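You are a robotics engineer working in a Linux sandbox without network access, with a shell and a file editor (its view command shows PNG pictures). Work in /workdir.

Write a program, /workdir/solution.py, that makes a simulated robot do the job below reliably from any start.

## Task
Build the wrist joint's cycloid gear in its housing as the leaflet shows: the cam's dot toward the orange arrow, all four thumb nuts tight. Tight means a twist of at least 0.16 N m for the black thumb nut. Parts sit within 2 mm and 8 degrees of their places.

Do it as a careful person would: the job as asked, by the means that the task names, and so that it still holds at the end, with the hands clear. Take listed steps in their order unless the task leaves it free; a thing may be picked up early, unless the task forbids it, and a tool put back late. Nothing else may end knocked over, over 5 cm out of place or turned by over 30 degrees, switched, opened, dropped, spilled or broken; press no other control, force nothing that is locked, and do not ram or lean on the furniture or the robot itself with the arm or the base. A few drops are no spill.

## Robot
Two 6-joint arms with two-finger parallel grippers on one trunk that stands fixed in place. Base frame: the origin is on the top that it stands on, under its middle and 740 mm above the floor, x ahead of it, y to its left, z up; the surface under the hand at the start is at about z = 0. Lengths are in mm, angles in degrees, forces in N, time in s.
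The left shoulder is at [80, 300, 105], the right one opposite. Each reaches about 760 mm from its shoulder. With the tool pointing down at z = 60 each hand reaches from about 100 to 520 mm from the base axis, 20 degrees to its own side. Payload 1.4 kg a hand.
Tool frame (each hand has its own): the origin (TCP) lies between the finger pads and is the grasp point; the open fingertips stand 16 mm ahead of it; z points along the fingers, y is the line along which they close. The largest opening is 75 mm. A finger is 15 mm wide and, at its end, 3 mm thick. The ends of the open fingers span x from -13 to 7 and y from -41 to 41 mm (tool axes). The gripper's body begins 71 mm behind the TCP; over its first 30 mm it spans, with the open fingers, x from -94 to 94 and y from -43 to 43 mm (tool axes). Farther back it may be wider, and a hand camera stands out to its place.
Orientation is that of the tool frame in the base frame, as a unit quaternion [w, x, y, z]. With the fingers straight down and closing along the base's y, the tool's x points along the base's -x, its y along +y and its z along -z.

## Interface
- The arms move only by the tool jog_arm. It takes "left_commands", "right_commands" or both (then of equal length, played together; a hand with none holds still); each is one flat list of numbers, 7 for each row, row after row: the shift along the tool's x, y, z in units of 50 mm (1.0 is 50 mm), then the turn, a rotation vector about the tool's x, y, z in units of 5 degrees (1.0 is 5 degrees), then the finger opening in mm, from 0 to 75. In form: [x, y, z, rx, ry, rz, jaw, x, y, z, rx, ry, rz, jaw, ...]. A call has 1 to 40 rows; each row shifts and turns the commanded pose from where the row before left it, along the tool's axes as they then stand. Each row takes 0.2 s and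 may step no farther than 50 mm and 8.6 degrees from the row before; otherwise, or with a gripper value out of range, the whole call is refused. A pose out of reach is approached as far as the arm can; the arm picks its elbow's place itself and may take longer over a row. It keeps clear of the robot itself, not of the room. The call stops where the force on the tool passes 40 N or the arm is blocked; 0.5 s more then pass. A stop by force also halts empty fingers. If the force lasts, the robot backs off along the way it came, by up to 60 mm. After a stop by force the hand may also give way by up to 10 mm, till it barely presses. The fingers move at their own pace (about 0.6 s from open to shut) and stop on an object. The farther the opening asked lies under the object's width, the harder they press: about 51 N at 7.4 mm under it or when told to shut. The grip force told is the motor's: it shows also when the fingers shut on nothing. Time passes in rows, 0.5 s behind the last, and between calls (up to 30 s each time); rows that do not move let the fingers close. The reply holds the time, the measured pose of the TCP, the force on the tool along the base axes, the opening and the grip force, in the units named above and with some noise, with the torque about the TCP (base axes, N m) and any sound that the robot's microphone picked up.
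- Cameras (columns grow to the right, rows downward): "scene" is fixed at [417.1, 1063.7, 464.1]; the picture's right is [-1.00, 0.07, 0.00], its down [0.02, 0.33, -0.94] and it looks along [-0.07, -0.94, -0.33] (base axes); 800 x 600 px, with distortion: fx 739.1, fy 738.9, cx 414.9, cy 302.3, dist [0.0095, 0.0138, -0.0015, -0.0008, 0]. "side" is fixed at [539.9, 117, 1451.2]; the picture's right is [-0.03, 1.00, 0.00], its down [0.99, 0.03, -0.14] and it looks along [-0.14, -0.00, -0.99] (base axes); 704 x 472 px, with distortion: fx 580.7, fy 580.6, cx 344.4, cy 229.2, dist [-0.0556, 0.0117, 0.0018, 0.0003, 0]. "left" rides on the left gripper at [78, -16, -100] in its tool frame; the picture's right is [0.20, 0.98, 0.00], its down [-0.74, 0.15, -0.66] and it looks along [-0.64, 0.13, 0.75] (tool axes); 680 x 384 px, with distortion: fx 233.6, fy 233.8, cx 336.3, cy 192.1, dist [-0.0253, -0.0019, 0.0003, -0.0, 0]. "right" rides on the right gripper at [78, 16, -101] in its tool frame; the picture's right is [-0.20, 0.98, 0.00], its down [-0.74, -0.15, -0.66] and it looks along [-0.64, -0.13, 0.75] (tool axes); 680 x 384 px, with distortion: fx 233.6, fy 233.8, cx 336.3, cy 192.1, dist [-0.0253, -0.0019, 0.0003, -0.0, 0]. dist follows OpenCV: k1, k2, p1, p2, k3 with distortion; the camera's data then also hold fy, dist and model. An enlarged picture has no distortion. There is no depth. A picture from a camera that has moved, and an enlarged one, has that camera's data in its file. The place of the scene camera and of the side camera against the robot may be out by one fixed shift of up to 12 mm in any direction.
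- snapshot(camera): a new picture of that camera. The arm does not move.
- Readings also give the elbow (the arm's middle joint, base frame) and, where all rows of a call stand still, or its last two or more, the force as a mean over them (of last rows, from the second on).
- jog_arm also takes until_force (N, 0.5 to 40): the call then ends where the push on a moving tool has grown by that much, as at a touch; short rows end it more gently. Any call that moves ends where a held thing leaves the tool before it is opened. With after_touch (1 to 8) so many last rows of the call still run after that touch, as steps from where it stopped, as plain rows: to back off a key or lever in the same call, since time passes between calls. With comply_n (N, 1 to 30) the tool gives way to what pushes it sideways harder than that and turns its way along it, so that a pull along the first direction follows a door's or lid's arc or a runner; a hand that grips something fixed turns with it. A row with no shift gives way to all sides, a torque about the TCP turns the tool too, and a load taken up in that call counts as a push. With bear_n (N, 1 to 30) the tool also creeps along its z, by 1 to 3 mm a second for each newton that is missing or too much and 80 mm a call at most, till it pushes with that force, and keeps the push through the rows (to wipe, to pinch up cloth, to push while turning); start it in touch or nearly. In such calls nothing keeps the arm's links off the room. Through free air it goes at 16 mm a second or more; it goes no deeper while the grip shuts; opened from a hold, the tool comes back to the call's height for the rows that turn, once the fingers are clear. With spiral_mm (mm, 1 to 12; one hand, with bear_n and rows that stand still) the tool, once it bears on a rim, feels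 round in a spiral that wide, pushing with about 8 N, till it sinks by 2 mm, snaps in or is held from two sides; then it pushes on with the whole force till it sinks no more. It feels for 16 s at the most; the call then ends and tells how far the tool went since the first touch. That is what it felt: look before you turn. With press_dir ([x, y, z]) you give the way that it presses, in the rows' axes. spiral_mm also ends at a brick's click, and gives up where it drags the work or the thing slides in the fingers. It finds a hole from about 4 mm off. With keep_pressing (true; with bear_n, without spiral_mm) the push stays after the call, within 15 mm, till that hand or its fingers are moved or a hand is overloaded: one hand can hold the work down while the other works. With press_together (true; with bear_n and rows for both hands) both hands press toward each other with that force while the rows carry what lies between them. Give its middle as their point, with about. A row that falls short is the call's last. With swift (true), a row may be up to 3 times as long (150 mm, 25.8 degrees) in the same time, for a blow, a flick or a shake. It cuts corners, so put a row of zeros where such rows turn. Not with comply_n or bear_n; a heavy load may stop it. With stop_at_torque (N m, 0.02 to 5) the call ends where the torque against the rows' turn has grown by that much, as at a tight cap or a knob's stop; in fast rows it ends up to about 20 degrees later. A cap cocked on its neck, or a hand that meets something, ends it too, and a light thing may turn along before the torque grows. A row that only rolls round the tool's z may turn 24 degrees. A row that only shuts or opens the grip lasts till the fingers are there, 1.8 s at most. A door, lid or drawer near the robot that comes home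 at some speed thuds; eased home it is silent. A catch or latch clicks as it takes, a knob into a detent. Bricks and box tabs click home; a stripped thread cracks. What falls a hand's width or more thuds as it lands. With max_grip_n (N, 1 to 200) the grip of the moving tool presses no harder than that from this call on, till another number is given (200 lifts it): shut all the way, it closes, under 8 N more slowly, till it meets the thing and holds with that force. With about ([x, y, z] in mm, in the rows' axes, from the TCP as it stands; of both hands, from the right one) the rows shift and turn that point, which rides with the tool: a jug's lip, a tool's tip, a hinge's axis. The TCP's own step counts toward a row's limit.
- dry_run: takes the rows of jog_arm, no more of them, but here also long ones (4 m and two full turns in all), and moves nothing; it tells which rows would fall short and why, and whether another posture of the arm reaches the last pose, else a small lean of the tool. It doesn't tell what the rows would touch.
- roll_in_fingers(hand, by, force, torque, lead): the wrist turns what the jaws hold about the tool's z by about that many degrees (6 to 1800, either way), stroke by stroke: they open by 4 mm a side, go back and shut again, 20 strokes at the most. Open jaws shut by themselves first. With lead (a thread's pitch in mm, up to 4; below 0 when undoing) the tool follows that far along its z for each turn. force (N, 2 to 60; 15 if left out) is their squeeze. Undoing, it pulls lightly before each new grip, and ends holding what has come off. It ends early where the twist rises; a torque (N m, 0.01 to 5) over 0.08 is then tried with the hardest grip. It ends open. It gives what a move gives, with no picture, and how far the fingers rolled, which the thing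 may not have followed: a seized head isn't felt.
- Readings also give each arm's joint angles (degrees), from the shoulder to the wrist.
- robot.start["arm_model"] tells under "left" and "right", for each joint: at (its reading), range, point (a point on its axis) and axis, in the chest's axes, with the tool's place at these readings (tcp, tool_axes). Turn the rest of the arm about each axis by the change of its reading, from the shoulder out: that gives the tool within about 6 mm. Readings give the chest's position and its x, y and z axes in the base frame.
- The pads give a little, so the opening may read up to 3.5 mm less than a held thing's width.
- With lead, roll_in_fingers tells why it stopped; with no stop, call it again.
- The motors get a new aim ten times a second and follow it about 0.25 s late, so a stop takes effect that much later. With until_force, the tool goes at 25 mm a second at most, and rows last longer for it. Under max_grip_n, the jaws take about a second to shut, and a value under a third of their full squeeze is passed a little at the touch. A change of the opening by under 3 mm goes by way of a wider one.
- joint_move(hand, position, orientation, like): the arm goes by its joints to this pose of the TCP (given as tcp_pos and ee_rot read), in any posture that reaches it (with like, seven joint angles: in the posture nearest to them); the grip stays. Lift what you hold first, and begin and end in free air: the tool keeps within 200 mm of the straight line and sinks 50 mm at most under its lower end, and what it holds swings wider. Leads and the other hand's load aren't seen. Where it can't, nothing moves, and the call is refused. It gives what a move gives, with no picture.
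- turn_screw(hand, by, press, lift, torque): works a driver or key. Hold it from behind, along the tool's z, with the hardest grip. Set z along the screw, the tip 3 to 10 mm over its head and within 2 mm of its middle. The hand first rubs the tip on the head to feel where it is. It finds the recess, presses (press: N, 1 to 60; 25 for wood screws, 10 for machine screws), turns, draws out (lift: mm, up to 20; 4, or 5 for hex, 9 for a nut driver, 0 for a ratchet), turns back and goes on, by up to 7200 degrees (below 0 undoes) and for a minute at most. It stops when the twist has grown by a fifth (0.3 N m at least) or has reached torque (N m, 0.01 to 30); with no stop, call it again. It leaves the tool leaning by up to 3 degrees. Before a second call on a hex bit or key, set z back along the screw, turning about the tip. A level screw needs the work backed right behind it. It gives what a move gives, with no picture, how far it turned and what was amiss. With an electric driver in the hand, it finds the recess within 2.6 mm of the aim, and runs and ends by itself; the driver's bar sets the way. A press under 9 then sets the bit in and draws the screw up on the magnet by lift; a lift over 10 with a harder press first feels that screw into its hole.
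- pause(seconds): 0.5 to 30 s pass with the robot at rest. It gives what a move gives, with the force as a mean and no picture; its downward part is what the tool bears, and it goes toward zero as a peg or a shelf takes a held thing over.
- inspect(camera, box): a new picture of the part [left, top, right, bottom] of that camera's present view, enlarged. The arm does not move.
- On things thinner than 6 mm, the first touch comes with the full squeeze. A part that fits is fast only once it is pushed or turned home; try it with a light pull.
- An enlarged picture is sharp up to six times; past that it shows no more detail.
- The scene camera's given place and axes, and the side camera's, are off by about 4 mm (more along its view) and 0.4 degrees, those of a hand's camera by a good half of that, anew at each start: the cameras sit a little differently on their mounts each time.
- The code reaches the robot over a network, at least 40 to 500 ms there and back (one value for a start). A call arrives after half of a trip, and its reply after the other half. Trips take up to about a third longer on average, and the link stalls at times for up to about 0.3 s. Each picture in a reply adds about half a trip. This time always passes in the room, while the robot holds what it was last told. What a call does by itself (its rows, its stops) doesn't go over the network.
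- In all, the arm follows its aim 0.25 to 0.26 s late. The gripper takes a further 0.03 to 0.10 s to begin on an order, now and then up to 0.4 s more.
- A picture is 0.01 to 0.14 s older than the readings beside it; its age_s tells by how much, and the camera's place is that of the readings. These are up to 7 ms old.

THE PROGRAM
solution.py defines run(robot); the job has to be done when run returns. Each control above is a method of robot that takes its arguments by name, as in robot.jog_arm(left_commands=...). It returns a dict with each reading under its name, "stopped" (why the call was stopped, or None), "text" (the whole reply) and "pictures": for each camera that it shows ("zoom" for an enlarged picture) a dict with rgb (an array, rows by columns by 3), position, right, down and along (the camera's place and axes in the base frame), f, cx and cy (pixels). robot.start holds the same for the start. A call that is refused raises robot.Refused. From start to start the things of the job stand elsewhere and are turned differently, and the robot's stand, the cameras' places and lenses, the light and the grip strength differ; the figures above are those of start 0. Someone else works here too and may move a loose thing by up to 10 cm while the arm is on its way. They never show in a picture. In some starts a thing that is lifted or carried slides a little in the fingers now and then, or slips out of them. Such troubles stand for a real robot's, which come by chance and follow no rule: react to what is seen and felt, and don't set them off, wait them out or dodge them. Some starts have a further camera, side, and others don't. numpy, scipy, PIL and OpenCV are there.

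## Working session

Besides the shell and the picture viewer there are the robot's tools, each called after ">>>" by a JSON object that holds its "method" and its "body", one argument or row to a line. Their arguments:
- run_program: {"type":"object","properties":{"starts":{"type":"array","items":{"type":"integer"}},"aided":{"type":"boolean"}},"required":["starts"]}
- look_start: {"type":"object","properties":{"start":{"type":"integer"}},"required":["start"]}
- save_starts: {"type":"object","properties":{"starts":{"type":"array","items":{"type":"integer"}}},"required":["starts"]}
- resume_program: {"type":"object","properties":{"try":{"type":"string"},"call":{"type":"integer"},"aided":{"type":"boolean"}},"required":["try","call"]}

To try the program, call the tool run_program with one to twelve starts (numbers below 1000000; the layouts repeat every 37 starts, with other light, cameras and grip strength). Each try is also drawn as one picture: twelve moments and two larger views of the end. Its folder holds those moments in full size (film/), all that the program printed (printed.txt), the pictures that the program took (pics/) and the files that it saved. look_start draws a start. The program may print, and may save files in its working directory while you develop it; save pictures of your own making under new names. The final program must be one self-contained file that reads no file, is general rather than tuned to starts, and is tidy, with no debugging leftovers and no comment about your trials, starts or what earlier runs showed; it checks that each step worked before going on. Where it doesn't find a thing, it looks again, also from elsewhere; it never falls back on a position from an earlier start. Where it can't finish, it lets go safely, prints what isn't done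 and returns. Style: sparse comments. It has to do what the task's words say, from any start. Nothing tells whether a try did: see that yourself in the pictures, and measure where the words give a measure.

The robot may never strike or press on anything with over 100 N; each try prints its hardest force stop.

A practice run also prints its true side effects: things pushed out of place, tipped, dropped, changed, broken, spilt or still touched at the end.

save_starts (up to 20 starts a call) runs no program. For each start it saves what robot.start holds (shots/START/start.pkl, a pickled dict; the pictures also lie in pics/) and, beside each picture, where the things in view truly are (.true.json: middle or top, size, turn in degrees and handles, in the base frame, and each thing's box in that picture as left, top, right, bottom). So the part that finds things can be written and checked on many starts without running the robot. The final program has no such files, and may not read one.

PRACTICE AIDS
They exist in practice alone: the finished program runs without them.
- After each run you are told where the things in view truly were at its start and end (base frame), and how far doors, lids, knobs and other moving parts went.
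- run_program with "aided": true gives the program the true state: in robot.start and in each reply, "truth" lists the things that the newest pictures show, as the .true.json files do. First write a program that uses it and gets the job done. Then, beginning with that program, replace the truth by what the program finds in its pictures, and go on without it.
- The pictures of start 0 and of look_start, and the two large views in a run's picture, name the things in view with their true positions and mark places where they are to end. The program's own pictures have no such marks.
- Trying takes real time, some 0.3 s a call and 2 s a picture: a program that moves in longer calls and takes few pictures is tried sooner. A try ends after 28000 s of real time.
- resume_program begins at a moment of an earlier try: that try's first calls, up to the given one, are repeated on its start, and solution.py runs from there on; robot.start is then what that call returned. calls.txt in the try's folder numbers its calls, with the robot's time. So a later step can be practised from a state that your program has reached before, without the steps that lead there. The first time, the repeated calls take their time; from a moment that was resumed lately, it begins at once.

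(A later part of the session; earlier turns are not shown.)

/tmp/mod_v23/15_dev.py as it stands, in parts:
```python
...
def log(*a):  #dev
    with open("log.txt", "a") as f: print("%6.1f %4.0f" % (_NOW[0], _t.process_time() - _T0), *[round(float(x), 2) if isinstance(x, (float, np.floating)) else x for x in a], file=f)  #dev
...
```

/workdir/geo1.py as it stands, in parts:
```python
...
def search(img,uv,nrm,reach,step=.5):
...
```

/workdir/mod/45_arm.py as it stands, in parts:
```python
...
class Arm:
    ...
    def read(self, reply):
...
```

```bash
cd /workdir && cat mod/70_eyes.py
```

```text
# ---------------------------------------------------------------- getting about and looking

# Spots of the table in the housing's frame; a row of them runs close along each edge of its plate.
TABLE_CELLS = np.array([(x, y, -PLATE_HEIGHT) for x in range(-660, 661, 22) for y in range(-462, 353, 22)])


def cage(pose, radius, height):
    """Points round an upright cylinder."""
    return apply(pose, np.c_[np.tile(ring_of(8, radius), (2, 1)), np.repeat([0, height], 8)])


def tilted(pose, angle):
    return [pose @ spin(0, a * angle) @ spin(1, b * angle) for a in (0, -1, 1) for b in (0, -1, 1)]


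def turned_like(pose, model, kind):
    """Of the poses that a part's symmetry makes the same, the one turned most like the model."""
    if kind in (ROLLER, BEARING) and pose[:3, 2] @ model[:3, 2] < 0:
        pose = pose @ shift(z=kind.height) @ spin(0, np.pi)
    turn = yaw_of(inv(pose) @ model)
    return pose @ spin(2, turn - wrap(turn, 2 * np.pi / kind.folds) if kind.folds else turn)


def merit(fit):
    return fit.quality * fit.count / (fit.count + 15)


def best_fit(picture, shape, guesses, spread, reach, others=(), expected=None):
    fits = [refine([picture], shape, pose, spread, reach, others, expected) for _, pose in guesses]
    return max(fits, key=merit, default=Fit(np.eye(4)))


def toward_table(kind, pose, eye):
    """Slides a pose along the line of sight onto the table; only part of the way in a flat view."""
    ray = unit(kind.middle(pose) - eye)
    return shift(*-ray * kind.lowest(pose) * ray[2] / max(ray[2] ** 2, 0.2)) @ pose


def fit_resting(picture, kind, spot, tilt, span, others):
    """The best fit of a part that rests on the table at this tilt, up to span from the spot."""
    lying = 0 < tilt < np.pi
    turns = np.arange(0, 360 / kind.folds, 90 if lying else min(12, 130 / kind.radius)) if kind.folds else [0]
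    poses = [kind.resting(spot, tilt, heading * DEG, turn * DEG)
             for heading in (range(0, 360, 15) if lying else [0]) for turn in turns]
    fits = [Fit(np.eye(4))]
    for _, pose in scan(picture, kind.shape, poses, span, others, size=50 + kind.radius * 1.5, keep=2)[:6 if lying else 4]:
        pose = toward_table(kind, pose, picture.place[:3, 3])
        vertical = np.outer(pose[2, :3], pose[2, :3])
        sway = (0.06 if lying else 0.006) ** 2 * np.eye(3) + 0.02 * (vertical + np.outer(UP, UP))
        doubt = block_diag(sway, 64 * np.eye(3) - 60 * vertical)
        fits.append(refine([picture], kind.shape, pose, doubt, 1 + kind.radius / 25, others))
    fit = max(fits, key=merit)
    axis = fit.pose[:3, 2]
    level = kind.resting((0, 0), tilt, np.arctan2(axis[1], axis[0]) if lying else 0.0)
    level = level @ spin(2, yaw_of(inv(level) @ fit.pose))
    fit.pose = shift(*kind.middle(fit.pose) - kind.middle(level)) @ level
    return fit


def climb(picture, shape, guesses, span, others):
    """Improves guesses by trying ever smaller turns of them and steps along the line of sight."""
    for step in (1.0, 1.0, 0.6, 0.35):
        better = []
        for _, pose in guesses:
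            toward = unit(pose[:3, 3] - picture.place[:3, 3])
            poses = [pose] + [shift(*toward * way * 9 * step) @ pose for way in (-1, 1)]
            poses += [pose @ spin(axis, way * 3 * DEG * step) for axis in range(3) for way in (-1, 1)]
            better.append(scan(picture, shape, poses, span * step, others, size=110 / step ** 0.6)[:1])
        guesses = sum(better, [])
    return guesses


def fit_fallen(picture, kind, middle, span, others):
    """The best fit of a part that may lie in any way, with its middle up to span from the line of sight to a point."""
    step = 20 if kind.radius < 20 else 14
    most = {ROLLER: 90, BEARING: 90, DISC: 45, COVER: 45}.get(kind, 180)
    turns = np.arange(0, 360 / kind.folds, 90 if kind is CAM else 1000 / (kind.radius + 40)) if kind.folds else [0]
    poses = [upright(*middle, heading) @ spin(1, tilt) @ upright(0, 0, -kind.height / 2, turn * DEG - heading)
             for tilt in np.linspace(0, most, round(most / step) + 1) * DEG
             for heading in np.linspace(0, 2 * np.pi, int(360 * np.sin(tilt) / step) + 1, endpoint=False) for turn in turns]
    guesses = scan(picture, kind.shape, poses, span, others, size=50 + kind.radius)[:10]
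    guesses = climb(picture, kind.shape, guesses, 2 + kind.radius / 8, others)
    return best_fit(picture, kind.shape, guesses, [0.15, 0.15, 0.15, 6, 6, 6], 1 + kind.radius / 25, others)


def well_seen(picture, kind, fit):
    return fit.count > 0.45 * len(kind.shape.edges(apply(inv(fit.pose), picture.place[:3, 3]))[0])


class Scout:
    """Moves the arms through free air, calibrates them and keeps the map of the room."""

    def __init__(self, robot):
        self.arms = [Arm(robot, name) for name in ("left", "right")]
        self.room = Room(self.arms)
        self.rng = np.random.default_rng(0)
        self.cells = TABLE_CELLS
        self.looks = np.zeros(len(self.cells))
        self.bare = np.zeros(len(self.cells), bool)
        self.dismissed = []
        self.fallen = []

    def go(self, arm, q, berth=22.0):
        for other in self.arms:
            if other is not arm and abs(other.aimed() - other.rest).max() > DEG:
                other.move(self.room.route(other, other.rest, 25.0, self.rng))
        arm.move(self.room.route(arm, q, berth, self.rng))

    def viewpoints(self, arm, count, berth, lowest=100.0):
        """Random postures in free air with the camera looking down."""
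        low, high = np.array([[-125, -45, 60, 35, -30, -110], [125, 60, 135, 84, 30, 110]]) * DEG
        q = self.rng.uniform(low, high, (count, 6))
        tools, cameras = arm.tool(q), arm.camera(q)
        fine = (tools[:, 2, 3] > lowest) & (tools[:, 2, 3] < 300) & (cameras[:, 2, 2] < -0.4) & (tools[:, 0, 3] > -30)
        fine[fine] = arm.strain(q[fine]) == 0
        return q[fine], lambda some: self.room.clearance(arm, some, 75, enough=berth + 1) >= berth

    def in_view(self, arm, q, points, jaw=75, screens=()):
        """For each posture, which points the camera has in its picture, clear of the hand and the screens."""
        back, eyes = inv(arm.tool(q)), arm.camera(q)[:, :3, 3]
        local = points @ back[:, :3, :3].swapaxes(1, 2) + back[:, None, :3, 3]
        seen = apply(inv(arm.mount()), local)
        shown = arm.lens.inside(arm.lens.pixels(seen), 12) & (seen[..., 2] > 50)
        for shape, pose in [(hand_shape(jaw), np.eye(4))] + [arm.cargo()] * bool(arm.load):
            shown[shown] = ~shape.hides(apply(inv(pose), local[shown]), apply(inv(pose), arm.mount()[:3, 3]))
        for shape, pose in screens:
            eye, point = np.nonzero(shown)
            shown[shown] = ~shape.hides(apply(inv(pose), points)[point], apply(inv(pose), eyes)[eye])
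        return shown

    def vantage(self, arm, tool, points, screens, share):
        """The nearest posture, with the tool turned as given, from which that share of the points shows."""
        steps = np.array([(0, 0, z) for z in (0, 35, 80)]
                         + [(*step, z) for far in (25, 50, 90) for step in ring_of(8, far) for z in (0, 35, 80)])
        steps = steps[np.argsort(norm(steps, axis=1))]
        best = (-np.inf, arm.joints(tool))
        for step, q in zip(steps, arm.joints(shift(*steps.T) @ tool, 2 * DEG)):
            score = share - 0.002 * norm(step)
            if score <= best[0]:
                break
            if np.isnan(q).any() or (step.any() and self.room.clearance(arm, q, arm.jaw, arm.cargo())[0] < 7):
                continue
            score -= max(share - self.in_view(arm, q[None], points, arm.jaw, screens).mean(), 0)
            score -= 0.1 * max(arm.strain(q) - arm.strain(best[1]), 0)
            best = max(best, (score, q), key=lambda option: option[0])
        return best[1]

    def take_outlook(self, points, screens, spent=()):
        """Brings the arm that has the best close view of points near the housing there; spent are places to avoid."""
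        options = []
        for arm in self.arms:
            q, clear = self.viewpoints(arm, 9000, 22.0)
            q = q[norm(arm.camera(q)[:, :3, 3] - points.mean(0), axis=1) < 340]
            eyes = arm.camera(q)[:, :3, 3]
            score = 8 * self.in_view(arm, q, points, arm.jaw, screens).mean(1) - 0.3 * norm(q - arm.q, axis=1)
            score += 3 * self.in_view(arm, q, cage(self.room.housing, 60, 30), arm.jaw).mean(1)
            rays = eyes - points.mean(0)
            score += 2 * unit(rays)[:, 2] - norm(rays, axis=1) / 90
            for eye in spent:
                score -= 4 * np.exp(-(norm(eyes - eye, axis=1) / 110) ** 2)
            order = np.argsort(-score)[:80]
            options += [(score[k], arm, q[k]) for k in order[clear(q[order])][:1]] if len(q) else []
        if not options:
            raise Trouble("there is no view of the housing")
        _, arm, q = max(options, key=lambda option: option[0])
        self.go(arm, q)
        return arm

    # ---- the housing

    def fit_housing(self, arm, guess, span):
        """Finds the housing in an enlarged picture, up to span from the guess."""
        picture = arm.zoom(cage(guess @ shift(z=-12), 85 + 0.6 * span, 62))
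        toward = unit(guess[:3, 3] - picture.place[:3, 3])
        others = POLE + [(t.kind.shape, t.pose) for t in self.room.built()]
        poses = [guess]
        if span > 20:
            poses = [shift(*toward * far) @ pose @ spin(2, yaw * DEG)
                     for far in (0, -14, 14, -28, 28) for pose in tilted(guess, 5 * DEG) for yaw in (0, -5, 5)]
        guesses = climb(picture, HOUSING, scan(picture, HOUSING, poses, span, others)[:4], 8, others)
        fit = best_fit(picture, HOUSING, guesses, [0.1, 0.1, 0.1, 30, 30, 30], 3, others)
        log("housing", arm.name, fit.quality, fit.count, step_of(inv(guess) @ fit.pose) / [DEG, DEG, DEG, 1, 1, 1], show("housing", picture, (HOUSING, fit.pose, others)))  #dev
        return fit if fit.quality > 0.55 and fit.count > 200 else None

    def find_housing(self):
        for inward, lean in ((20, 0), (40, 0), (5, 0), (30, 15), (55, 10)):
            for arm in self.arms:
                self.go(arm, READY + np.array([-inward * arm.side, 0, 0, -lean, 0, 0]) * DEG)
                for _, guess in housing_guesses(arm.snapshot())[:2]:
                    fit = self.fit_housing(arm, guess, 35)
                    if fit and norm(apply(fit.pose, [51.5, 0, 0]) - apply(guess, [51.5, 0, 0])) < 75:
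                        self.room.housing = upright(*fit.pose[:2, 3], PLATE_HEIGHT, yaw_of(fit.pose))
                        self.take_in(arm, fit)
                        return arm
        raise Trouble("the housing was not found")

    def look_at_housing(self, arm, guess, doubt=1.0):
        """Where the housing shows from here; that takes up what the calibration leaves."""
        closed = bool(self.room.built(COVER))
        shape = CLOSED_HOUSING if closed else HOUSING
        others = [(t.kind.shape, t.pose) for t in self.room.built() if t.kind is NUT or not closed]
        if arm.load:
            others.append((arm.load.kind.shape, arm.held_pose()))
        picture = arm.zoom(cage(guess @ shift(z=-12), 80, 62))
        guesses = scan(picture, shape, [guess], 5 * doubt, others, size=200) + [(0, guess)]
        fit = best_fit(picture, shape, guesses, np.array([0.008, 0.008, 0.008, 2, 2, 2]) * doubt, 1.5, others, guess)
        log("  look", fit.quality, fit.count, step_of(inv(guess) @ fit.pose) / [DEG, DEG, DEG, 1, 1, 1], show("look", picture, (shape, fit.pose, others)))  #dev
        return fit.pose if fit.quality > 0.55 and fit.count > 30 else guess

    def take_in(self, arm, fit):
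        """Learns from a sighting, then moves the room's frame so that the arms' feet are where they belong."""
        arm.learn(fit, self.room.housing)
        known = [a for a in self.arms if a.sightings]
        for _ in range(3):
            rows, gaps = [], []
            for a in known:
                x, y, _ = a.true_foot()
                rows += [[1, 0, -y], [0, 1, x], [0, 0, 300]]
                gaps += [x - a.foot[0], y - a.foot[1], 300 * a.error[0]]
            x, y, yaw = -np.linalg.lstsq(np.array(rows), np.array(gaps), rcond=None)[0]
            self.room.housing = upright(x, y, 0, yaw) @ self.room.housing
            for a in known:
                a.error[6:9] = apply(upright(x, y, 0, yaw), a.foot + a.error[6:9]) - a.foot
                a.error[0] += yaw
                a.calibrate(self.room.housing)

    def find_fingertips(self, arm):
        tool = arm.tool()
        picture = arm.zoom(apply(tool, [(x, y, z) for x, z in ((16, 20), (-30, -12)) for y in (-52, 52)]))
        picture.hand = None
        guesses = scan(picture, FINGERTIPS, [tool @ shift(z=z) for z in (0, -3, 3)], 8, size=300)
        fit = best_fit(picture, FINGERTIPS, guesses, [0.006, 0.006, 0.006, 2.5, 2.5, 2.5], 1.2, expected=tool)
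        log("tips", arm.name, fit.quality, (inv(tool) @ fit.pose)[:3, 3], show("tips", picture, (FINGERTIPS, fit.pose)))  #dev
        if fit.quality > 0.75:
            arm.fingertips = (inv(picture.place) @ fit.pose)[:3, 3]

    def telling_view(self, arm):
        """The posture from which a look at the housing tells most about the arm's errors."""
        housing = self.room.housing
        q, clear = self.viewpoints(arm, 12000, 35.0 if len(arm.sightings) > 2 else 50.0, 125.0)
        eyes = arm.camera(q)[:, :3, 3] - housing[:3, 3]
        q = q[(norm(eyes, axis=1) < 430) & (unit(eyes)[:, 2] > 0.45)]
        q = q[self.in_view(arm, q, cage(housing, 72, 25)).mean(1) > 0.85][:250]
        q = q[clear(q)] if len(q) else q
        if len(q) == 0:
            raise Trouble(f"the {arm.name} camera has no view of the housing")
        seen = inv(arm.camera(q)) @ housing
        J = []
        for step in np.diag(arm.DOUBT):
            gaps = inv(housing) @ arm.camera(q, arm.error + 0.01 * step) @ seen
            J.append(np.c_[Rotation.from_matrix(gaps[:, :3, :3]).as_rotvec() / (0.2 * DEG), gaps[:, :3, 3] / 0.7] * 100)
        J = np.stack(J, -1)
        gain = np.linalg.slogdet(arm.certainty + J.swapaxes(1, 2) @ J)[1] * bool(arm.sightings)
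        return q[(gain - 0.5 * norm(q - arm.q, axis=1) + self.rng.normal(0, 0.1, len(q))).argmax()]

    def calibrate(self, arm):
        """Gives the wide pictures taken on the way, each with the joint angles it was taken at."""
        views = []
        for _ in range(14):
            if len(arm.sightings) >= 6:
                log("calib", arm.name, arm.error[:6] / DEG, arm.error[6:9], arm.error[9:12] / DEG, arm.error[12:], "chi", arm.chi)  #dev
                return views
            try:
                self.go(arm, self.telling_view(arm), 35.0)
            except Trouble:
                continue
            if arm.fingertips is None:
                self.find_fingertips(arm)
            span = (60, 35, 25, 16)[len(arm.sightings)] if len(arm.sightings) < 4 else 10
            fit = self.fit_housing(arm, self.room.housing, span)
            if fit:
                self.take_in(arm, fit)
                views.append((arm, arm.q, arm.snapshot()))
        raise Trouble(f"the {arm.name} arm could not be calibrated")

    def find_leaflet(self, views):
        pictures = []
        for arm, q, picture in views:
            picture.place = arm.camera(q)
            pictures.append(picture)
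        others = [(HOUSING_BULK, self.room.housing), *POLE]
        usual = self.room.housing @ LEAFLET_PLACE

        def match(pose):
            total = 0.0
            for picture in pictures:
                _, uv, normals = outline(picture, LEAFLET, pose, others)
                bins = np.rint(np.arctan2(normals[:, 1], normals[:, 0]) / np.pi * 12).astype(int) % 12
                u, v = np.rint(uv / 2 - 0.25).astype(int).T
                total += sum(picture.edge_maps(0.5)[b][y, x] - 0.15 for b, x, y in zip(bins, u, v))
            return total

        pose = usual
        for steps in ([shift(0, y) for y in range(-36, 37, 4)], [shift(x) for x in range(-100, 101, 4)]) * 2:
            pose = max((pose @ step for step in steps), key=match)
        fit = refine(pictures, LEAFLET, pose, [0.01, 0.01, 0.02, 10, 10, 5], 5, others)
        log("leaflet", fit.quality, fit.count, step_of(inv(usual) @ fit.pose) / [DEG, DEG, DEG, 1, 1, 1], show("leaf", pictures[-1], (LEAFLET, fit.pose, others)))  #dev
        if fit.quality > 0.4:
            self.room.leaflet = fit.pose

    def set_up(self):
        for arm in self.arms:
            arm.move([READY + [-10 * DEG * arm.side, 0, 0, 0, 0, 0], arm.rest])
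        first = self.find_housing()
        self.find_leaflet(self.calibrate(first) + self.calibrate(self.arms[first is self.arms[0]]))
        self.cells = apply(self.room.housing, TABLE_CELLS)

    # ---- loose parts

    def identify(self, arm, kinds, spot, span, but=None, fallen=True):
        """Looks closely at a spot of the table; gives the kind and pose of the part that is there."""
        radius, height = max(kind.radius for kind in kinds), max(kind.height for kind in kinds)
        picture = arm.zoom(cage(shift(*spot[:2]), radius + span + 3, height))
        others = self.room.screens(arm, but)
        best = (0.7, None, None)
        for tilt, kind in sorted(((tilt, kind) for kind in kinds for tilt in (0, *kind.lies)), key=lambda pair: pair[0]):
            if tilt and (best[0] > 0.93 or not fallen):
                break
            fit = fit_resting(picture, kind, spot, tilt * DEG, span, others)
            log("  ident", kind.name, tilt, fit.quality, fit.count, fit.pose[:3, 3], yaw_of(fit.pose) / DEG, show(kind.name + "_%d" % tilt, picture, (kind.shape, fit.pose, others)))  #dev
            if fit.quality - 0.04 * bool(tilt) > best[0] and well_seen(picture, kind, fit):
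                if but or stands_out(picture, arm.tone, kind, fit.pose, others):
                    best = (fit.quality, kind, fit.pose)
        return best[1:]

    def notice(self, arm):
        """Takes a wide picture and brings the map up to date with it."""
        picture, room = arm.snapshot(), self.room
        arm.tone = table_tone(picture)
        masks = colours(picture, arm.tone)
        gear = [(HOUSING_BULK, room.housing)] + [(t.kind.shape, t.pose) for t in room.built(COVER) + room.built(FLANGE)]
        grid = pixel_grid(picture, 4)
        spots = picture.on_level(grid.reshape(-1, 2), 6)
        eye = picture.place[:3, 3]
        near = (norm(spots - eye, axis=1) < min(620, 3.2 * eye[2])) & (spots[:, 0] > -220)

        def unhidden_by(screens, margin):
            mask = near.copy()
            mask[near] = unhidden(picture, spots[near], screens)
            mask = cv2.erode(mask.reshape(grid.shape[:2]).astype("u1"), np.ones((margin, margin), "u1"))
            return cv2.resize(mask, (picture.width, picture.height), interpolation=cv2.INTER_NEAREST) > 0

        def share(mask, points):
            uv = np.rint(picture.project(points)).astype(int)
            shown = picture.inside(uv, 4) & (apply(inv(picture.place), points)[..., 2] > 20)
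            return shown & mask[uv[..., 1].clip(0, picture.height - 1), uv[..., 0].clip(0, picture.width - 1)]

        clear = unhidden_by(room.screens(arm, HOUSING, parts=False), 3)
        free, up_to_gear = clear & unhidden_by(gear, 3), clear & unhidden_by(gear, 1)
        self.looks += share(clear, self.cells + 8 * UP) & unhidden(picture, self.cells + 8 * UP, gear)
        self.bare |= share(free & masks["table"], self.cells[:, None] + np.c_[ring_of(4, 9), [0, 16, 0, 16]]).all(1)
        for thing in room.loose():
            kind = thing.kind
            points = np.vstack([cage(thing.pose, kind.radius * part, kind.height * 0.9) for part in (0.3, 0.6, 0.85)])
            if thing.on_table() and share(free & masks["table"], points).mean() > 0.85:
                self.lose(thing)
        for colour in ("gold", "orange", "blue", "red", "black", "white"):
            kinds = [kind for kind in KINDS if kind.colour == colour and len(room.built(kind)) < len(kind.seats)]
            for centre, area, rim in patches(masks[colour] & (up_to_gear if colour in ("gold", "red") else free)):
                for kind in kinds[:1]:
                    spot = picture.on_level([centre], min(kind.height / 2, 9))[0]
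                    ray = apply(inv(picture.place), spot)
                    size = area * ray[2] ** 3 / norm(ray) / picture.f ** 2 / (np.pi * kind.radius ** 2)
                    if 0.07 < size < 3.5 and (masks["table"] & rim).sum() > 0.4 * (free & rim).sum():
                        self.examine(arm, kinds, spot)

    def examine(self, arm, kinds, spot):
        """Looks closely at a patch of colour, unless it is a known part or has twice turned out to be none."""
        colour = kinds[0].colour
        known = any(norm((t.middle() - spot)[:2]) < t.kind.radius * 0.9 + 7 for t in self.room.loose())
        if known or sum(c == colour and norm(s - spot) < 20 for c, s in self.dismissed) > 1:
            return
        fallen = any(kind in self.missing() for kind in kinds)
        kind, pose = self.identify(arm, kinds, spot, 8 + kinds[0].radius * 0.6, fallen=fallen)
        log("blob", colour, spot, kind and kind.name)  #dev
        if kind:
            self.enter(kind, pose)
        else:
            self.dismissed.append((colour, spot))

    def enter(self, kind, pose):
        """Puts a part on the map, in the stead of any that was thought to be there."""
        room, new = self.room, Thing(kind, shift(z=-kind.lowest(pose)) @ pose)
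        for thing in room.loose():
            if norm((thing.middle() - new.middle())[:2]) < max(kind.radius, thing.kind.radius) * 0.65 + 8:
                room.things.remove(thing)
                if thing.kind is kind:
                    thing.pose, new = turned_like(new.pose, thing.pose, kind), thing
        room.things.append(new)

    def lose(self, thing):
        """Takes a part off the map, and with it what was known of the table round it."""
        log("LOST", thing.kind.name, thing.pose[:3, 3])  #dev
        self.room.things.remove(thing)
        if not thing.on_table() and norm((thing.middle() - self.room.housing[:3, 3])[:2]) < 150:
            self.fallen.append(thing.kind)
        away = norm((self.cells - thing.middle())[:, :2], axis=1)
        self.looks[away < 260] = self.looks[away < 260].clip(None, 0)
        self.looks[away < 130] = -1
        self.bare[away < 260] = False
        self.dismissed = [(colour, spot) for colour, spot in self.dismissed if colour != thing.kind.colour]

    def missing(self):
        return [kind for kind in KINDS if sum(t.kind is kind for t in self.room.things) < len(kind.seats)]

    def survey(self, done, views):
        """Looks over the table from new places till done() holds."""
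        room = self.room
        screens = [(HOUSING_BULK, room.housing)] + [f[:2] for f in room.fixtures()]
        screens += [(t.kind.shape, t.pose) for t in room.built(COVER)]
        worth = np.exp(-((TABLE_CELLS[:, :2] / (520, 330)) ** 4).sum(1)) * (1 + 4 * (abs(TABLE_CELLS[:, :2]).max(1) < 90))
        worth *= np.min([norm(self.cells - arm.foot, axis=1) for arm in self.arms], 0) < 780
        for shape, pose in screens:
            worth[distance_to(shape, apply(inv(pose), self.cells + UP)) < 0] = 0
        for _ in range(views):
            if done():
                return
            wanted = worth * 0.15 ** self.looks
            cells, counts = np.unique(self.rng.choice(len(wanted), 250, p=wanted / wanted.sum()), return_counts=True)
            points, options = self.cells[cells] + 8 * UP, []
            for arm in self.arms:
                q, clear = self.viewpoints(arm, 2500, 26.0)
                eyes = arm.camera(q)[:, :3, 3]
                near = norm(points - eyes[:, None], axis=-1) < 2.6 * eyes[:, 2:].clip(0, 210)
                gain = (near & self.in_view(arm, q, points, 75, screens)) @ counts / (4 + norm(q - arm.q, axis=1))
                order = np.argsort(-gain)[:60]
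                options += [(gain[k], arm, q[k]) for k in order[clear(q[order])][:1]]
            _, arm, q = max(options, key=lambda option: option[0], default=(0, arm, arm.rest))
            try:
                self.go(arm, q)
            except Trouble:
                continue
            self.notice(arm)
            log("survey", arm.name, q / DEG, [k.name for k in self.missing()])  #dev
```

View /workdir/v/a.png

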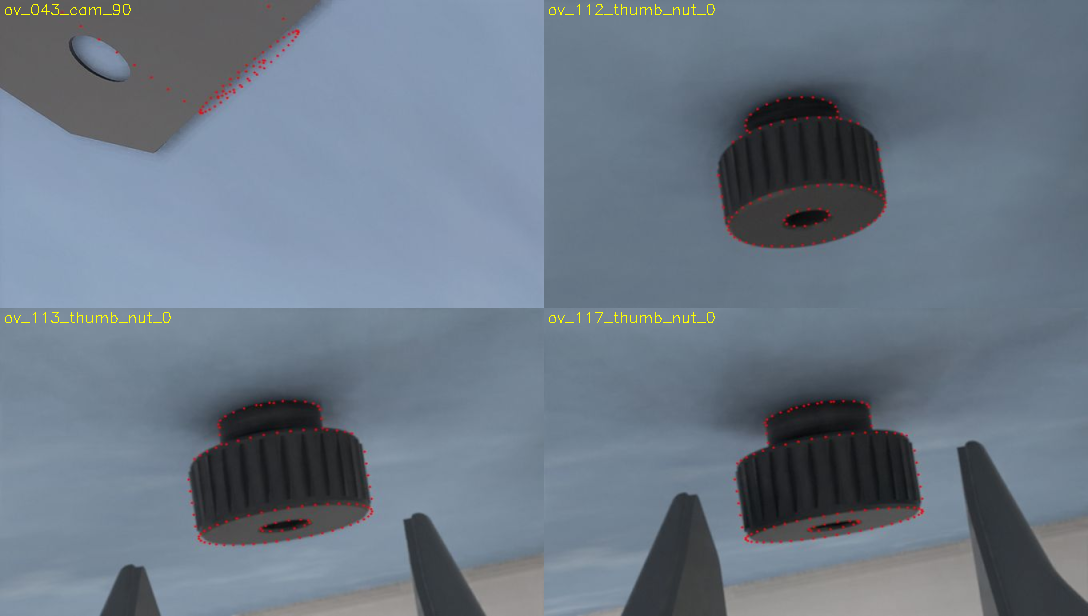

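```bash
cd /workdir && cat mod/30_things.py | sed -n 60,181p; cat mod/50_sight.py
```

```text
        shape.line((-ECCENTRIC - 3.4, -4.1, z), (-ECCENTRIC - 3.4, 4.1, z), 1.5)
    return shape


def disc_shape():
    shape = Shape()
    t = (np.arange(112) + 0.5) * 2 * np.pi / 112
    out = np.c_[unit(polar(36.3, t) - polar(8 * ECCENTRIC, 8 * t)), 0 * t]
    rim = np.c_[polar(36.3, t) - polar(ECCENTRIC, 8 * t), 0 * t] - 7.63 * out
    shape.curve(rim + 10 * UP, np.cross(UP, out))
    shape.curve(rim, np.cross(UP, out), out)
    shape.circle(10.85, 10)
    shape.post(26.3, 0, 10, outline=False)
    for pin in DISC_PINS:
        shape.post(8, 0, 10, unit(pin) * 23.3, outline=False)
        shape.post(2.5, 10, 23.5, pin)
        shape.circle(2.5, 10, pin)
        shape.circle(1.5, 24.5, pin)
    return shape


def flange_shape():
    shape = Shape()
    shape.post(28, 0, 7.05)
    shape.post(12.4, 7.05, 10.9, outline=False)
    shape.post(9.5, 10.9, 38.65)
    for radius, z in ((28, 0), (28, 7.05), (12.4, 7.05), (12.4, 10.9), (9.5, 10.9), (8.05, 40.1)):
        shape.circle(radius, z)
    for hole in DISC_PINS:
        shape.circle(5.58, 7.05, hole)
        shape.circle(5.58, 0, hole)
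    return shape


def bearing_shape():
    shape = Shape()
    shape.post(18, 0.95, 9)
    for radius, z, side in ((18, 0.95, 0), (18, 9, -1), (9.77, 9.2, 1)):
        shape.circle(radius, z, side=side)
    for radius, z in ((15.73, 10), (12.07, 10), (15.73, 0), (12.07, 0)):
        shape.circle(radius, z)
    return shape


def cover_shape():
    shape = Shape()
    shape.plate(63.25, 0, 8.1)
    shape.post(24.1, 8.1, 21.9)
    for radius, z in ((24.1, 8.1), (24.1, 21.9), (11.2, 21.9)):
        shape.circle(radius, z)
    for hole in STUDS:
        shape.circle(3.35, 8.1, hole)
    return shape


def nut_shape():
    shape = Shape()
    shape.post(11.74, 5.8, 15.2)
    shape.post(6.8, 0.7, 5.8)
    for radius, z in ((4.05, 0), (6.8, 0.7), (6.8, 5.8), (11.43, 5.85), (11.54, 15.2), (3.3, 15.2)):
        shape.circle(radius, z)
    return shape


@dataclass(eq=False)
class Kind:
    name: str
    shape: Shape
    colour: str
    radius: float
    height: float
    folds: int        # turns about its axis that leave it alike; 0 if it is round
    width: float      # between the fingers
    tips: tuple       # heights over its foot at which the fingertips may stand, the best first
    seats: list       # in the housing's frame
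    mouth: float      # height of its foot over the plate where it first meets something
    lies: tuple       # tilts in degrees at which it can lie after a fall

    def lowest(self, poses):
        return (poses[..., 2, :3] @ self.shape.samples[:, :3].T).min(-1) + poses[..., 2, 3]

    def middle(self, pose):
        return apply(pose, UP * self.height / 2)

    def waist(self, pose):
        """The point of its axis that comes between the pads."""
        return apply(pose, UP * (self.tips[0] + 5))

    def resting(self, spot, tilt, heading, turn=0.0):
        pose = upright(*spot[:2], 0, heading) @ spin(1, tilt) @ upright(0, 0, -self.height / 2, turn)
        return shift(z=-self.lowest(pose)) @ pose


HOUSING = housing_shape()
CLOSED_HOUSING = housing_shape().add(cover_shape(), COVER_SEAT)
CAM = Kind("cam", cam_shape(), "black", 10.5, 18, 1, 21, (5, 9), [shift(ECCENTRIC)], 28, (90, 180))
ROLLER = Kind("roller", roller_shape(), "gold", 7, 16, 0, 14, (3.5, 7), [shift(*pin) for pin in PINS], 16, (90,))
DISC = Kind("disc", disc_shape(), "orange", 31, 24.5, 7, 41.3, (13, 17.5), [shift(ECCENTRIC)], 18, ())
FLANGE = Kind("flange", flange_shape(), "blue", 28, 40.1, 7, 19, (22,), [shift(z=18.4)], 28, (120,))
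BEARING = Kind("bearing", bearing_shape(), "red", 18, 10, 0, 36, (2,), [shift(z=29.5)], 58.5, (90,))
COVER = Kind("cover", cover_shape(), "white", 89, 21.9, 4, 48.2, (10.7,), [shift(z=COVER_SEAT)], STUD_TOP, ())
NUT = Kind("thumb nut", nut_shape(), "black", 11.6, 15, 0, 23.1, (4.5,),
           [shift(*STUDS[k], NUT_SEAT + NUT_TRAVEL) for k in (0, 2, 1, 3)], STUD_TOP, (46, 90, 180))
KINDS = [CAM, ROLLER, DISC, FLANGE, BEARING, COVER, NUT]


@dataclass(eq=False)
class Thing:
    kind: Kind
    pose: np.ndarray
    seat: int = None
    moves: int = 0
    misses: int = 0
    tight: bool = False

    def middle(self):
        return self.kind.middle(self.pose)

    def on_table(self):
        return self.kind.lowest(self.pose) < 1


# ---------------------------------------------------------------- colours

def chroma(picture):
    """Per pixel: log of red over green, log of green over blue, log of green."""
    if "chroma" not in picture.cache:
        red, green, blue = cv2.split(np.log(cv2.GaussianBlur(picture.rgb.astype("f"), (0, 0), 0.8) + 8))
        picture.cache["chroma"] = np.dstack([red - green, green - blue, green])
    return picture.cache["chroma"]


def pixel_grid(picture, step):
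    return np.mgrid[step // 2:picture.height:step, step // 2:picture.width:step].transpose(1, 2, 0)[..., ::-1]


def table_tone(picture):
    """The chroma of the blue table top, which tells this camera's colour cast."""
    uv = pixel_grid(picture, 6).reshape(-1, 2)
    spots = picture.on_level(uv, 0)
    values = chroma(picture)[uv[:, 1], uv[:, 0]]
    values = values[(norm(spots[:, :2] - (300, 0), axis=1) < 450) & (values[:, 2] > 4.1)]
    usual = np.array([-0.15, -0.17])
    values = values[norm(values[:, :2] - usual, axis=1) < 0.18]
    if len(values) < 60:
        return np.r_[usual, 4.8]
    seeds = values[::len(values) // 60, :2]
    near = norm(values[:, :2] - seeds[:, None], axis=2) < 0.03
    return np.median(values[near[(near.sum(1) * np.exp(-12 * seeds.sum(1))).argmax()]], axis=0)


def colours(picture, tone):
    warm, yellow, light = cv2.split((chroma(picture) - tone).astype("f"))
    grey = (abs(warm - 0.13) < 0.13) & (abs(yellow - 0.13) < 0.15)
    return {"table": (abs(warm) < 0.06) & (abs(yellow) < 0.07) & (light > -0.7),
            "gold": (yellow > 0.33) & (yellow > 1.4 * warm) & (warm > 0.14),
            "orange": (warm > 0.36) & (yellow > 0.5 * warm) & (yellow < 1.35 * warm),
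            "red": (warm > 0.27) & (yellow < 0.55 * warm),
            "blue": (warm < -0.08) & (yellow < -0.09),
            "black": grey & (light < -0.55),
            "white": grey & (warm > 0.1) & (light > 0.05)}


def patches(mask, least=4):
    """The connected patches of a mask: their centres, their areas and a rim of pixels round each."""
    count, labels, stats, centres = cv2.connectedComponentsWithStats(mask.astype("u1"))
    for k in range(1, count):
        left, top, width, height, area = stats[k]
        if area >= least:
            window = np.s_[max(top - 7, 0):top + height + 7, max(left - 7, 0):left + width + 7]
            away = cv2.distanceTransform((labels[window] != k).astype("u1"), cv2.DIST_L2, 3)
            rim = np.zeros(mask.shape, bool)
            rim[window] = (away > 3) & (away < 7)
            yield centres[k], area, rim


def stands_out(picture, tone, kind, pose, others):
    """Whether a part fitted on the table has its own colour inside its outline, and table round it."""
    masks = colours(picture, tone)
    hull = cv2.convexHull(outline(picture, kind.shape, pose, others)[1].astype(np.int32))
    inside = cv2.fillConvexPoly(np.zeros(picture.rgb.shape[:2], "u1"), hull, 1)
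    depth = (cv2.distanceTransform(inside, cv2.DIST_L2, 3) - cv2.distanceTransform(1 - inside, cv2.DIST_L2, 3))
    depth /= np.sqrt(inside.sum()) + 1
    core, ring = depth > 0.055, abs(depth + 0.17) < 0.085
    v, u = np.nonzero(ring)
    if not core.any() or len(u) == 0:
        return False
    table = masks["table"][v, u][::5][unhidden(picture, picture.on_level(np.c_[u, v][::5], 1), others)]
    contrast = masks[kind.colour][core].mean() - masks[kind.colour][ring].mean()
    return contrast > {BEARING: 0.1, COVER: 0.2}.get(kind, 0.35) and table.sum() > 0.55 * len(table)


def housing_guesses(picture):
    """Poses of the housing that put its arrow on an orange patch, the likeliest first."""
    masks = colours(picture, table_tone(picture))
    found = []
    for centre, area, rim in patches(masks["orange"], 3):
        spot = picture.on_level([centre], PLATE_HEIGHT)[0]
        ray = apply(inv(picture.place), spot)
        size = area * ray[2] ** 3 / picture.f ** 2 / (picture.place[2, 3] - PLATE_HEIGHT)
        if 8 < size < 200 and norm(spot[:2]) < 750 and masks["white"][rim].mean() > 0.25:
            poses = [upright(*spot, yaw) @ shift(-51.5) for yaw in np.arange(0, 360, 4) * DEG]
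            found += scan(picture, HOUSING, poses, 12, size=70)[:2]
    return sorted(found, key=lambda item: -item[0])
```

```bash
cd /workdir && python3 - <<'E'
import glob,re
rows=[]
for f in sorted(glob.glob('runs/02*/log.txt'))+sorted(glob.glob('runs/01[6-9]*/log.txt')):
    L=open(f).read().split('\n')
    block=[]
    for l in L:
        if ' ident ' in l:
            m=re.search(r'ident (.*?) (\d+) ([\d.]+) (\d+) (\[.*?\])',l)
            if m: block.append((m[1],int(m[2]),float(m[3]),int(m[4]),m[5]))
        else:
            if ' blob ' in l and block and not l.strip().endswith('None'):
                c=[b for b in block if l.strip().endswith(b[0])]
                b=max(c,key=lambda b:b[2]-0.04*bool(b[1]))
                if b[1] or b[2]<0.85: rows.append((f[5:18],)+b)
            block=[]
for r in rows: print(*r)
E
```

```text
021_start32/l thumb nut 0 0.79 75 [ 739.19 -166.93   -2.69]
023_start37/l roller 0 0.76 85 [574.84 400.01  -0.68]
023_start37/l bearing 0 0.75 175 [ 302.47 -254.26    1.15]
023_start37/l roller 0 0.75 110 [731.94 196.33  -1.39]
023_start45/l bearing 0 0.83 168 [ 289.69 -260.51    2.38]
023_start45/l bearing 0 0.78 149 [ 292.38 -267.78    6.56]
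023_start45/l roller 0 0.82 114 [682.25 182.1   -1.91]
023_start45/l thumb nut 0 0.71 62 [ 162.58 -176.83    3.25]
023_start45/l thumb nut 0 0.84 55 [ 206.61 -303.92    0.31]
023_start46/l roller 0 0.79 90 [124.39 219.95   5.98]
023_start47/l roller 0 0.77 112 [561.28 117.75  -1.36]
023_start48/l roller 0 0.8 112 [725.86 302.38  -0.77]
023_start48/l roller 0 0.82 79 [475.65  47.21  -1.55]
023_start48/l cam 0 0.79 104 [532.1   66.41  -2.51]
023_start48/l roller 0 0.77 57 [721.48 301.95  -2.62]
023_start49/l bearing 0 0.84 105 [495.17 -62.39   0.85]
023_start49/l roller 0 0.84 90 [200.31 300.82   3.53]
023_start49/l thumb nut 46 0.77 64 [ 764.87 -207.13    2.54]
023_start51/l roller 0 0.78 113 [570.   268.12  -0.68]
023_start51/l thumb nut 0 0.83 69 [ 279.16 -249.74    3.86]
023_start51/l thumb nut 90 0.8 106 [522.   162.77  11.3 ]
023_start55/l roller 0 0.84 105 [296.65 282.7   -1.45]
023_start55/l roller 0 0.72 69 [ 321.21 -176.74   -0.3 ]
023_start55/l thumb nut 0 0.77 96 [ 722.9  -158.76    0.19]
023_start55/l thumb nut 90 0.87 47 [440.34 -55.04  11.24]
023_start55/l thumb nut 90 0.93 88 [444.57 -56.22  12.01]
023_start55/l thumb nut 90 0.95 87 [446.39 -55.77  12.04]
023_start64/l roller 0 0.79 103 [312.05 270.44  -0.36]
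023_start64/l bearing 0 0.82 169 [ 757.55 -273.21   -1.19]
023_start64/l bearing 0 0.73 169 [ 794.33 -270.34   -0.96]
023_start64/l thumb nut 0 0.83 72 [ 677.94 -167.68   -0.52]
023_start64/l thumb nut 180 0.96 134 [476.9    4.73  18.46]
024_start28/l bearing 0 0.79 169 [ 771.06 -182.59   -0.5 ]
024_start49/l roller 0 0.82 109 [385.89  79.61  -1.28]
024_start49/l thumb nut 180 0.94 49 [254.21 -73.27  14.78]
024_start49/l roller 0 0.78 90 [224.61  62.98  -0.96]
024_start55/l disc 0 0.84 412 [ 243.92 -100.44   -1.02]
024_start55/l flange 0 0.81 174 [ 669.93 -279.36   -0.54]
024_start58/l cam 90 0.82 68 [ 55.78 193.68  10.56]
024_start60/l roller 0 0.82 108 [169.4  -90.76  -2.16]
024_start60/l bearing 0 0.71 170 [ 730.56 -319.34   -1.47]
024_start69/l cover 0 0.84 291 [ 534.05 -175.66    0.12]
024_start69/l thumb nut 0 0.71 76 [462.5  -10.59  -3.53]
024_start69/l roller 0 0.84 79 [230.51 203.52   0.3 ]
024_start69/l roller 0 0.77 114 [ 46.69 146.96  -0.49]
024_start69/l thumb nut 0 0.77 98 [ 704.8  -348.5     3.18]
024_start86/l roller 0 0.83 113 [219.   170.1    0.03]
024_start86/l roller 0 0.81 112 [281.93 103.01  -0.11]
024_start86/l roller 0 0.83 113 [ 50.82 161.47  -0.78]
024_start86/l thumb nut 46 0.97 65 [ 764.11 -187.67    4.36]
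016_start18/l disc 0 0.82 408 [240.52 -96.18   2.07]
016_start18/l thumb nut 0 0.79 99 [ 645.48 -423.17    0.23]
016_start18/l thumb nut 0 0.69 90 [ 343.37 -313.11    5.45]
016_start18/l thumb nut 0 0.83 99 [ 769.02 -141.91   -1.53]
016_start18/l bearing 0 0.84 87 [ 337.38 -299.95    0.63]
016_start18/l disc 0 0.79 410 [216.17 -78.43   1.48]
016_start18/l cam 90 0.81 121 [ 746.69 -601.1     9.47]
016_start28/l roller 0 0.82 109 [407.59  60.82  -0.45]
016_start28/l roller 0 0.71 76 [342.01 278.11  -0.2 ]
016_start28/l thumb nut 0 0.79 103 [ 490.71 -446.04    3.25]
016_start28/l thumb nut 0 0.82 97 [ 486.7  -282.66    2.07]
016_start28/l thumb nut 0 0.84 99 [ 656.72 -327.83    0.67]
016_start28/l thumb nut 0 0.79 102 [488.37 -23.51   1.4 ]
016_start28/l thumb nut 0 0.78 69 [ 657.16 -318.36   -0.99]
016_start28/l bearing 0 0.83 170 [ 768.8  -174.29   -1.93]
016_start28/l bearing 0 0.84 176 [ 767.53 -178.2    -2.49]
016_start28/l bearing 0 0.83 169 [ 770.55 -177.13    1.6 ]
016_start28/l bearing 0 0.8 168 [ 769.01 -179.42   -1.17]
016_start32/l cover 0 0.75 284 [ 532.13 -170.97    0.69]
016_start32/l thumb nut 0 0.82 100 [ 603.8  -311.99   -1.35]
016_start32/l thumb nut 0 0.79 103 [ 705.5  -358.83   -1.37]
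016_start32/l thumb nut 0 0.8 103 [465.59 -11.95  -1.05]
016_start32/l thumb nut 0 0.76 104 [ 788.23 -141.15    0.52]
016_start34/l thumb nut 0 0.82 101 [ 304.38 -267.39    0.77]
016_start34/l disc 0 0.76 236 [723.72  81.15  -9.59]
016_start34/l thumb nut 0 0.73 89 [158.49 -20.36  -0.91]
016_start34/l disc 0 0.82 374 [726.15  78.43  -8.24]
016_start5/lo roller 0 0.83 109 [227.42 248.29  -0.88]
016_start5/lo thumb nut 0 0.8 100 [448.47  -0.09   0.72]
016_start5/lo cam 90 0.74 87 [364.11 217.47   8.78]
016_start5/lo thumb nut 0 0.8 103 [ 616.3  -177.28    0.16]
016_start5/lo cam 0 0.84 85 [274.01  13.6   -2.58]
016_start5/lo thumb nut 0 0.7 81 [290.88 -54.83  -0.24]
016_start5/lo roller 0 0.81 99 [229.26 238.3   -2.14]
016_start7/lo thumb nut 0 0.82 103 [ 601.12 -403.72    1.62]
016_start7/lo thumb nut 0 0.83 100 [ 664.49 -376.38   -1.5 ]
016_start7/lo thumb nut 0 0.8 101 [ 720.35 -179.14    1.14]
017_start18/l roller 0 0.8 85 [316.4    9.69  -0.56]
017_start18/l roller 0 0.76 107 [506.95 -45.66  -1.97]
017_start18/l thumb nut 0 0.81 100 [ 642.15 -420.65    0.45]
017_start18/l thumb nut 0 0.84 97 [ 773.15 -142.92   -1.88]
017_start21/l cam 90 0.74 121 [ 707.94 -667.27   10.48]
017_start21/l thumb nut 0 0.83 103 [ 772.52 -266.13    0.72]
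017_start23/l roller 0 0.79 91 [382.95  34.46  -0.98]
017_start23/l bearing 0 0.78 169 [ 728.68 -320.41   -1.26]
017_start28/l disc 0 0.84 408 [231.67 -89.67   2.18]
017_start28/l thumb nut 0 0.76 101 [ 493.34 -454.97    1.32]
017_start28/l thumb nut 0 0.81 83 [ 487.48 -287.44    1.13]
017_start28/l roller 0 0.8 87 [404.01  56.33  -1.85]
017_start32/l thumb nut 0 0.8 76 [472.74 -19.22   1.66]
017_start32/l roller 0 0.79 108 [96.35 57.69 -4.32]
017_start32/l roller 0 0.78 89 [278.61   8.27  -3.65]
017_start32/l cam 0 0.75 101 [159.96  89.05  -3.34]
017_start32/l thumb nut 0 0.8 60 [ 697.13 -359.02    0.35]
017_start32/l cover 0 0.83 293 [ 532.34 -177.56   -6.33]
017_start32/l roller 0 0.72 87 [280.57 -84.81  -2.66]
017_start34/l cam 90 0.79 47 [ 304.29 -270.69   10.38]
017_start34/l bearing 0 0.84 170 [   9.64 -114.15    0.86]
017_start36/l roller 0 0.8 105 [390.08 375.65  -1.57]
017_start36/l roller 0 0.83 103 [437.8  304.02  -1.63]
017_start36/l roller 0 0.84 105 [483.66 326.2   -2.03]
017_start36/l roller 0 0.77 104 [492.94 271.47  -1.93]
017_start36/l roller 0 0.8 59 [346.87  25.66   0.23]
017_start36/l thumb nut 0 0.84 101 [ 230.8  -190.54    2.52]
017_start36/l roller 90 0.84 130 [180.78 176.03   8.06]
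017_start5/lo bearing 0 0.83 170 [381.52 -22.2   -0.61]
017_start5/lo roller 0 0.82 111 [442.21 133.94  -2.72]
017_start5/lo roller 0 0.69 86 [464.11 175.62  -1.45]
018_start18/l roller 0 0.7 113 [299.34 293.69  -0.49]
018_start18/l thumb nut 0 0.8 90 [ 485.01 -368.34    0.97]
018_start18/l thumb nut 0 0.73 104 [ 642.   -416.16    0.48]
018_start18/l thumb nut 0 0.74 104 [ 773.97 -141.14   -1.1 ]
018_start18/l cover 0 0.84 293 [ 511.11 -197.43   -3.1 ]
018_start21/l bearing 0 0.73 85 [ 464.   -232.78    0.85]
018_start21/l thumb nut 0 0.71 100 [ 451.61 -446.41    5.68]
018_start21/l thumb nut 0 0.84 103 [ 774.14 -269.02    0.98]
018_start25/l roller 0 0.78 106 [387.7  373.06  -1.93]
018_start25/l roller 0 0.79 103 [358.7  239.49  -1.46]
018_start25/l roller 0 0.78 97 [434.07  67.77  -1.07]
018_start25/l bearing 0 0.81 168 [160.03 203.94  -0.37]
018_start25/l roller 0 0.81 104 [672.6  173.37  -2.49]
018_start25/l roller 0 0.84 99 [571.76 211.    -1.79]
018_start25/l roller 0 0.84 100 [593.9  259.62  -2.3 ]
018_start25/l roller 0 0.77 100 [619.95 315.97  -2.04]
018_start25/l thumb nut 0 0.82 97 [110.61 107.43   3.05]
018_start25/l thumb nut 0 0.81 58 [ 265.16 -148.85    0.79]
018_start32/l roller 0 0.82 100 [320.87  97.57  -1.94]
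018_start32/l roller 0 0.79 100 [281.58 -77.36  -0.54]
018_start32/l cover 0 0.8 291 [ 534.72 -174.23   -1.03]
018_start32/l thumb nut 0 0.84 98 [ 605.2  -312.98   -0.86]
018_start34/l thumb nut 0 0.79 100 [ 169.12 -169.89    3.91]
018_start5/lo roller 0 0.83 109 [439.41 138.51  -2.69]
018_start5/lo roller 0 0.8 110 [461.37 182.68  -2.57]
019_start17/l thumb nut 0 0.82 103 [ 653.6  -355.13    0.74]
019_start18/l roller 0 0.84 110 [171.77  54.21  -3.42]
019_start18/l roller 0 0.76 113 [140.9   84.88  -3.4 ]
019_start18/l flange 0 0.81 320 [ 683.63 -274.68   -2.62]
019_start18/l thumb nut 0 0.75 103 [ 641.82 -425.17    1.55]
019_start18/l cover 0 0.82 254 [ 510.26 -197.16   -2.35]
019_start18/l thumb nut 0 0.78 101 [ 772.9  -140.38   -0.33]
019_start18/l thumb nut 90 0.97 89 [ 724.   -184.6    11.22]
019_start21/l thumb nut 0 0.79 103 [ 448.46 -438.6     1.16]
019_start21/l thumb nut 0 0.76 99 [ 764.2  -266.3     1.71]
019_start25/l roller 0 0.78 107 [384.1  371.39  -2.04]
019_start25/l thumb nut 0 0.81 99 [113.5  111.92   0.73]
019_start25/l roller 0 0.8 99 [430.4   65.92  -1.17]
019_start32/l thumb nut 0 0.79 103 [ 603.17 -307.79    2.4 ]
019_start32/l roller 0 0.83 109 [281.74 159.55  -2.31]
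019_start32/l thumb nut 0 0.74 61 [ 705.68 -358.93    0.88]
019_start32/l thumb nut 0 0.74 103 [ 784.24 -148.13   -1.44]
019_start32/l thumb nut 0 0.84 98 [470.95 -13.53  -0.97]
019_start34/l roller 0 0.79 109 [248.24 212.89  -1.68]
019_start34/l roller 0 0.78 110 [293.82 270.1   -1.32]
019_start5/lo thumb nut 0 0.73 83 [262.15 106.91  -0.55]
```

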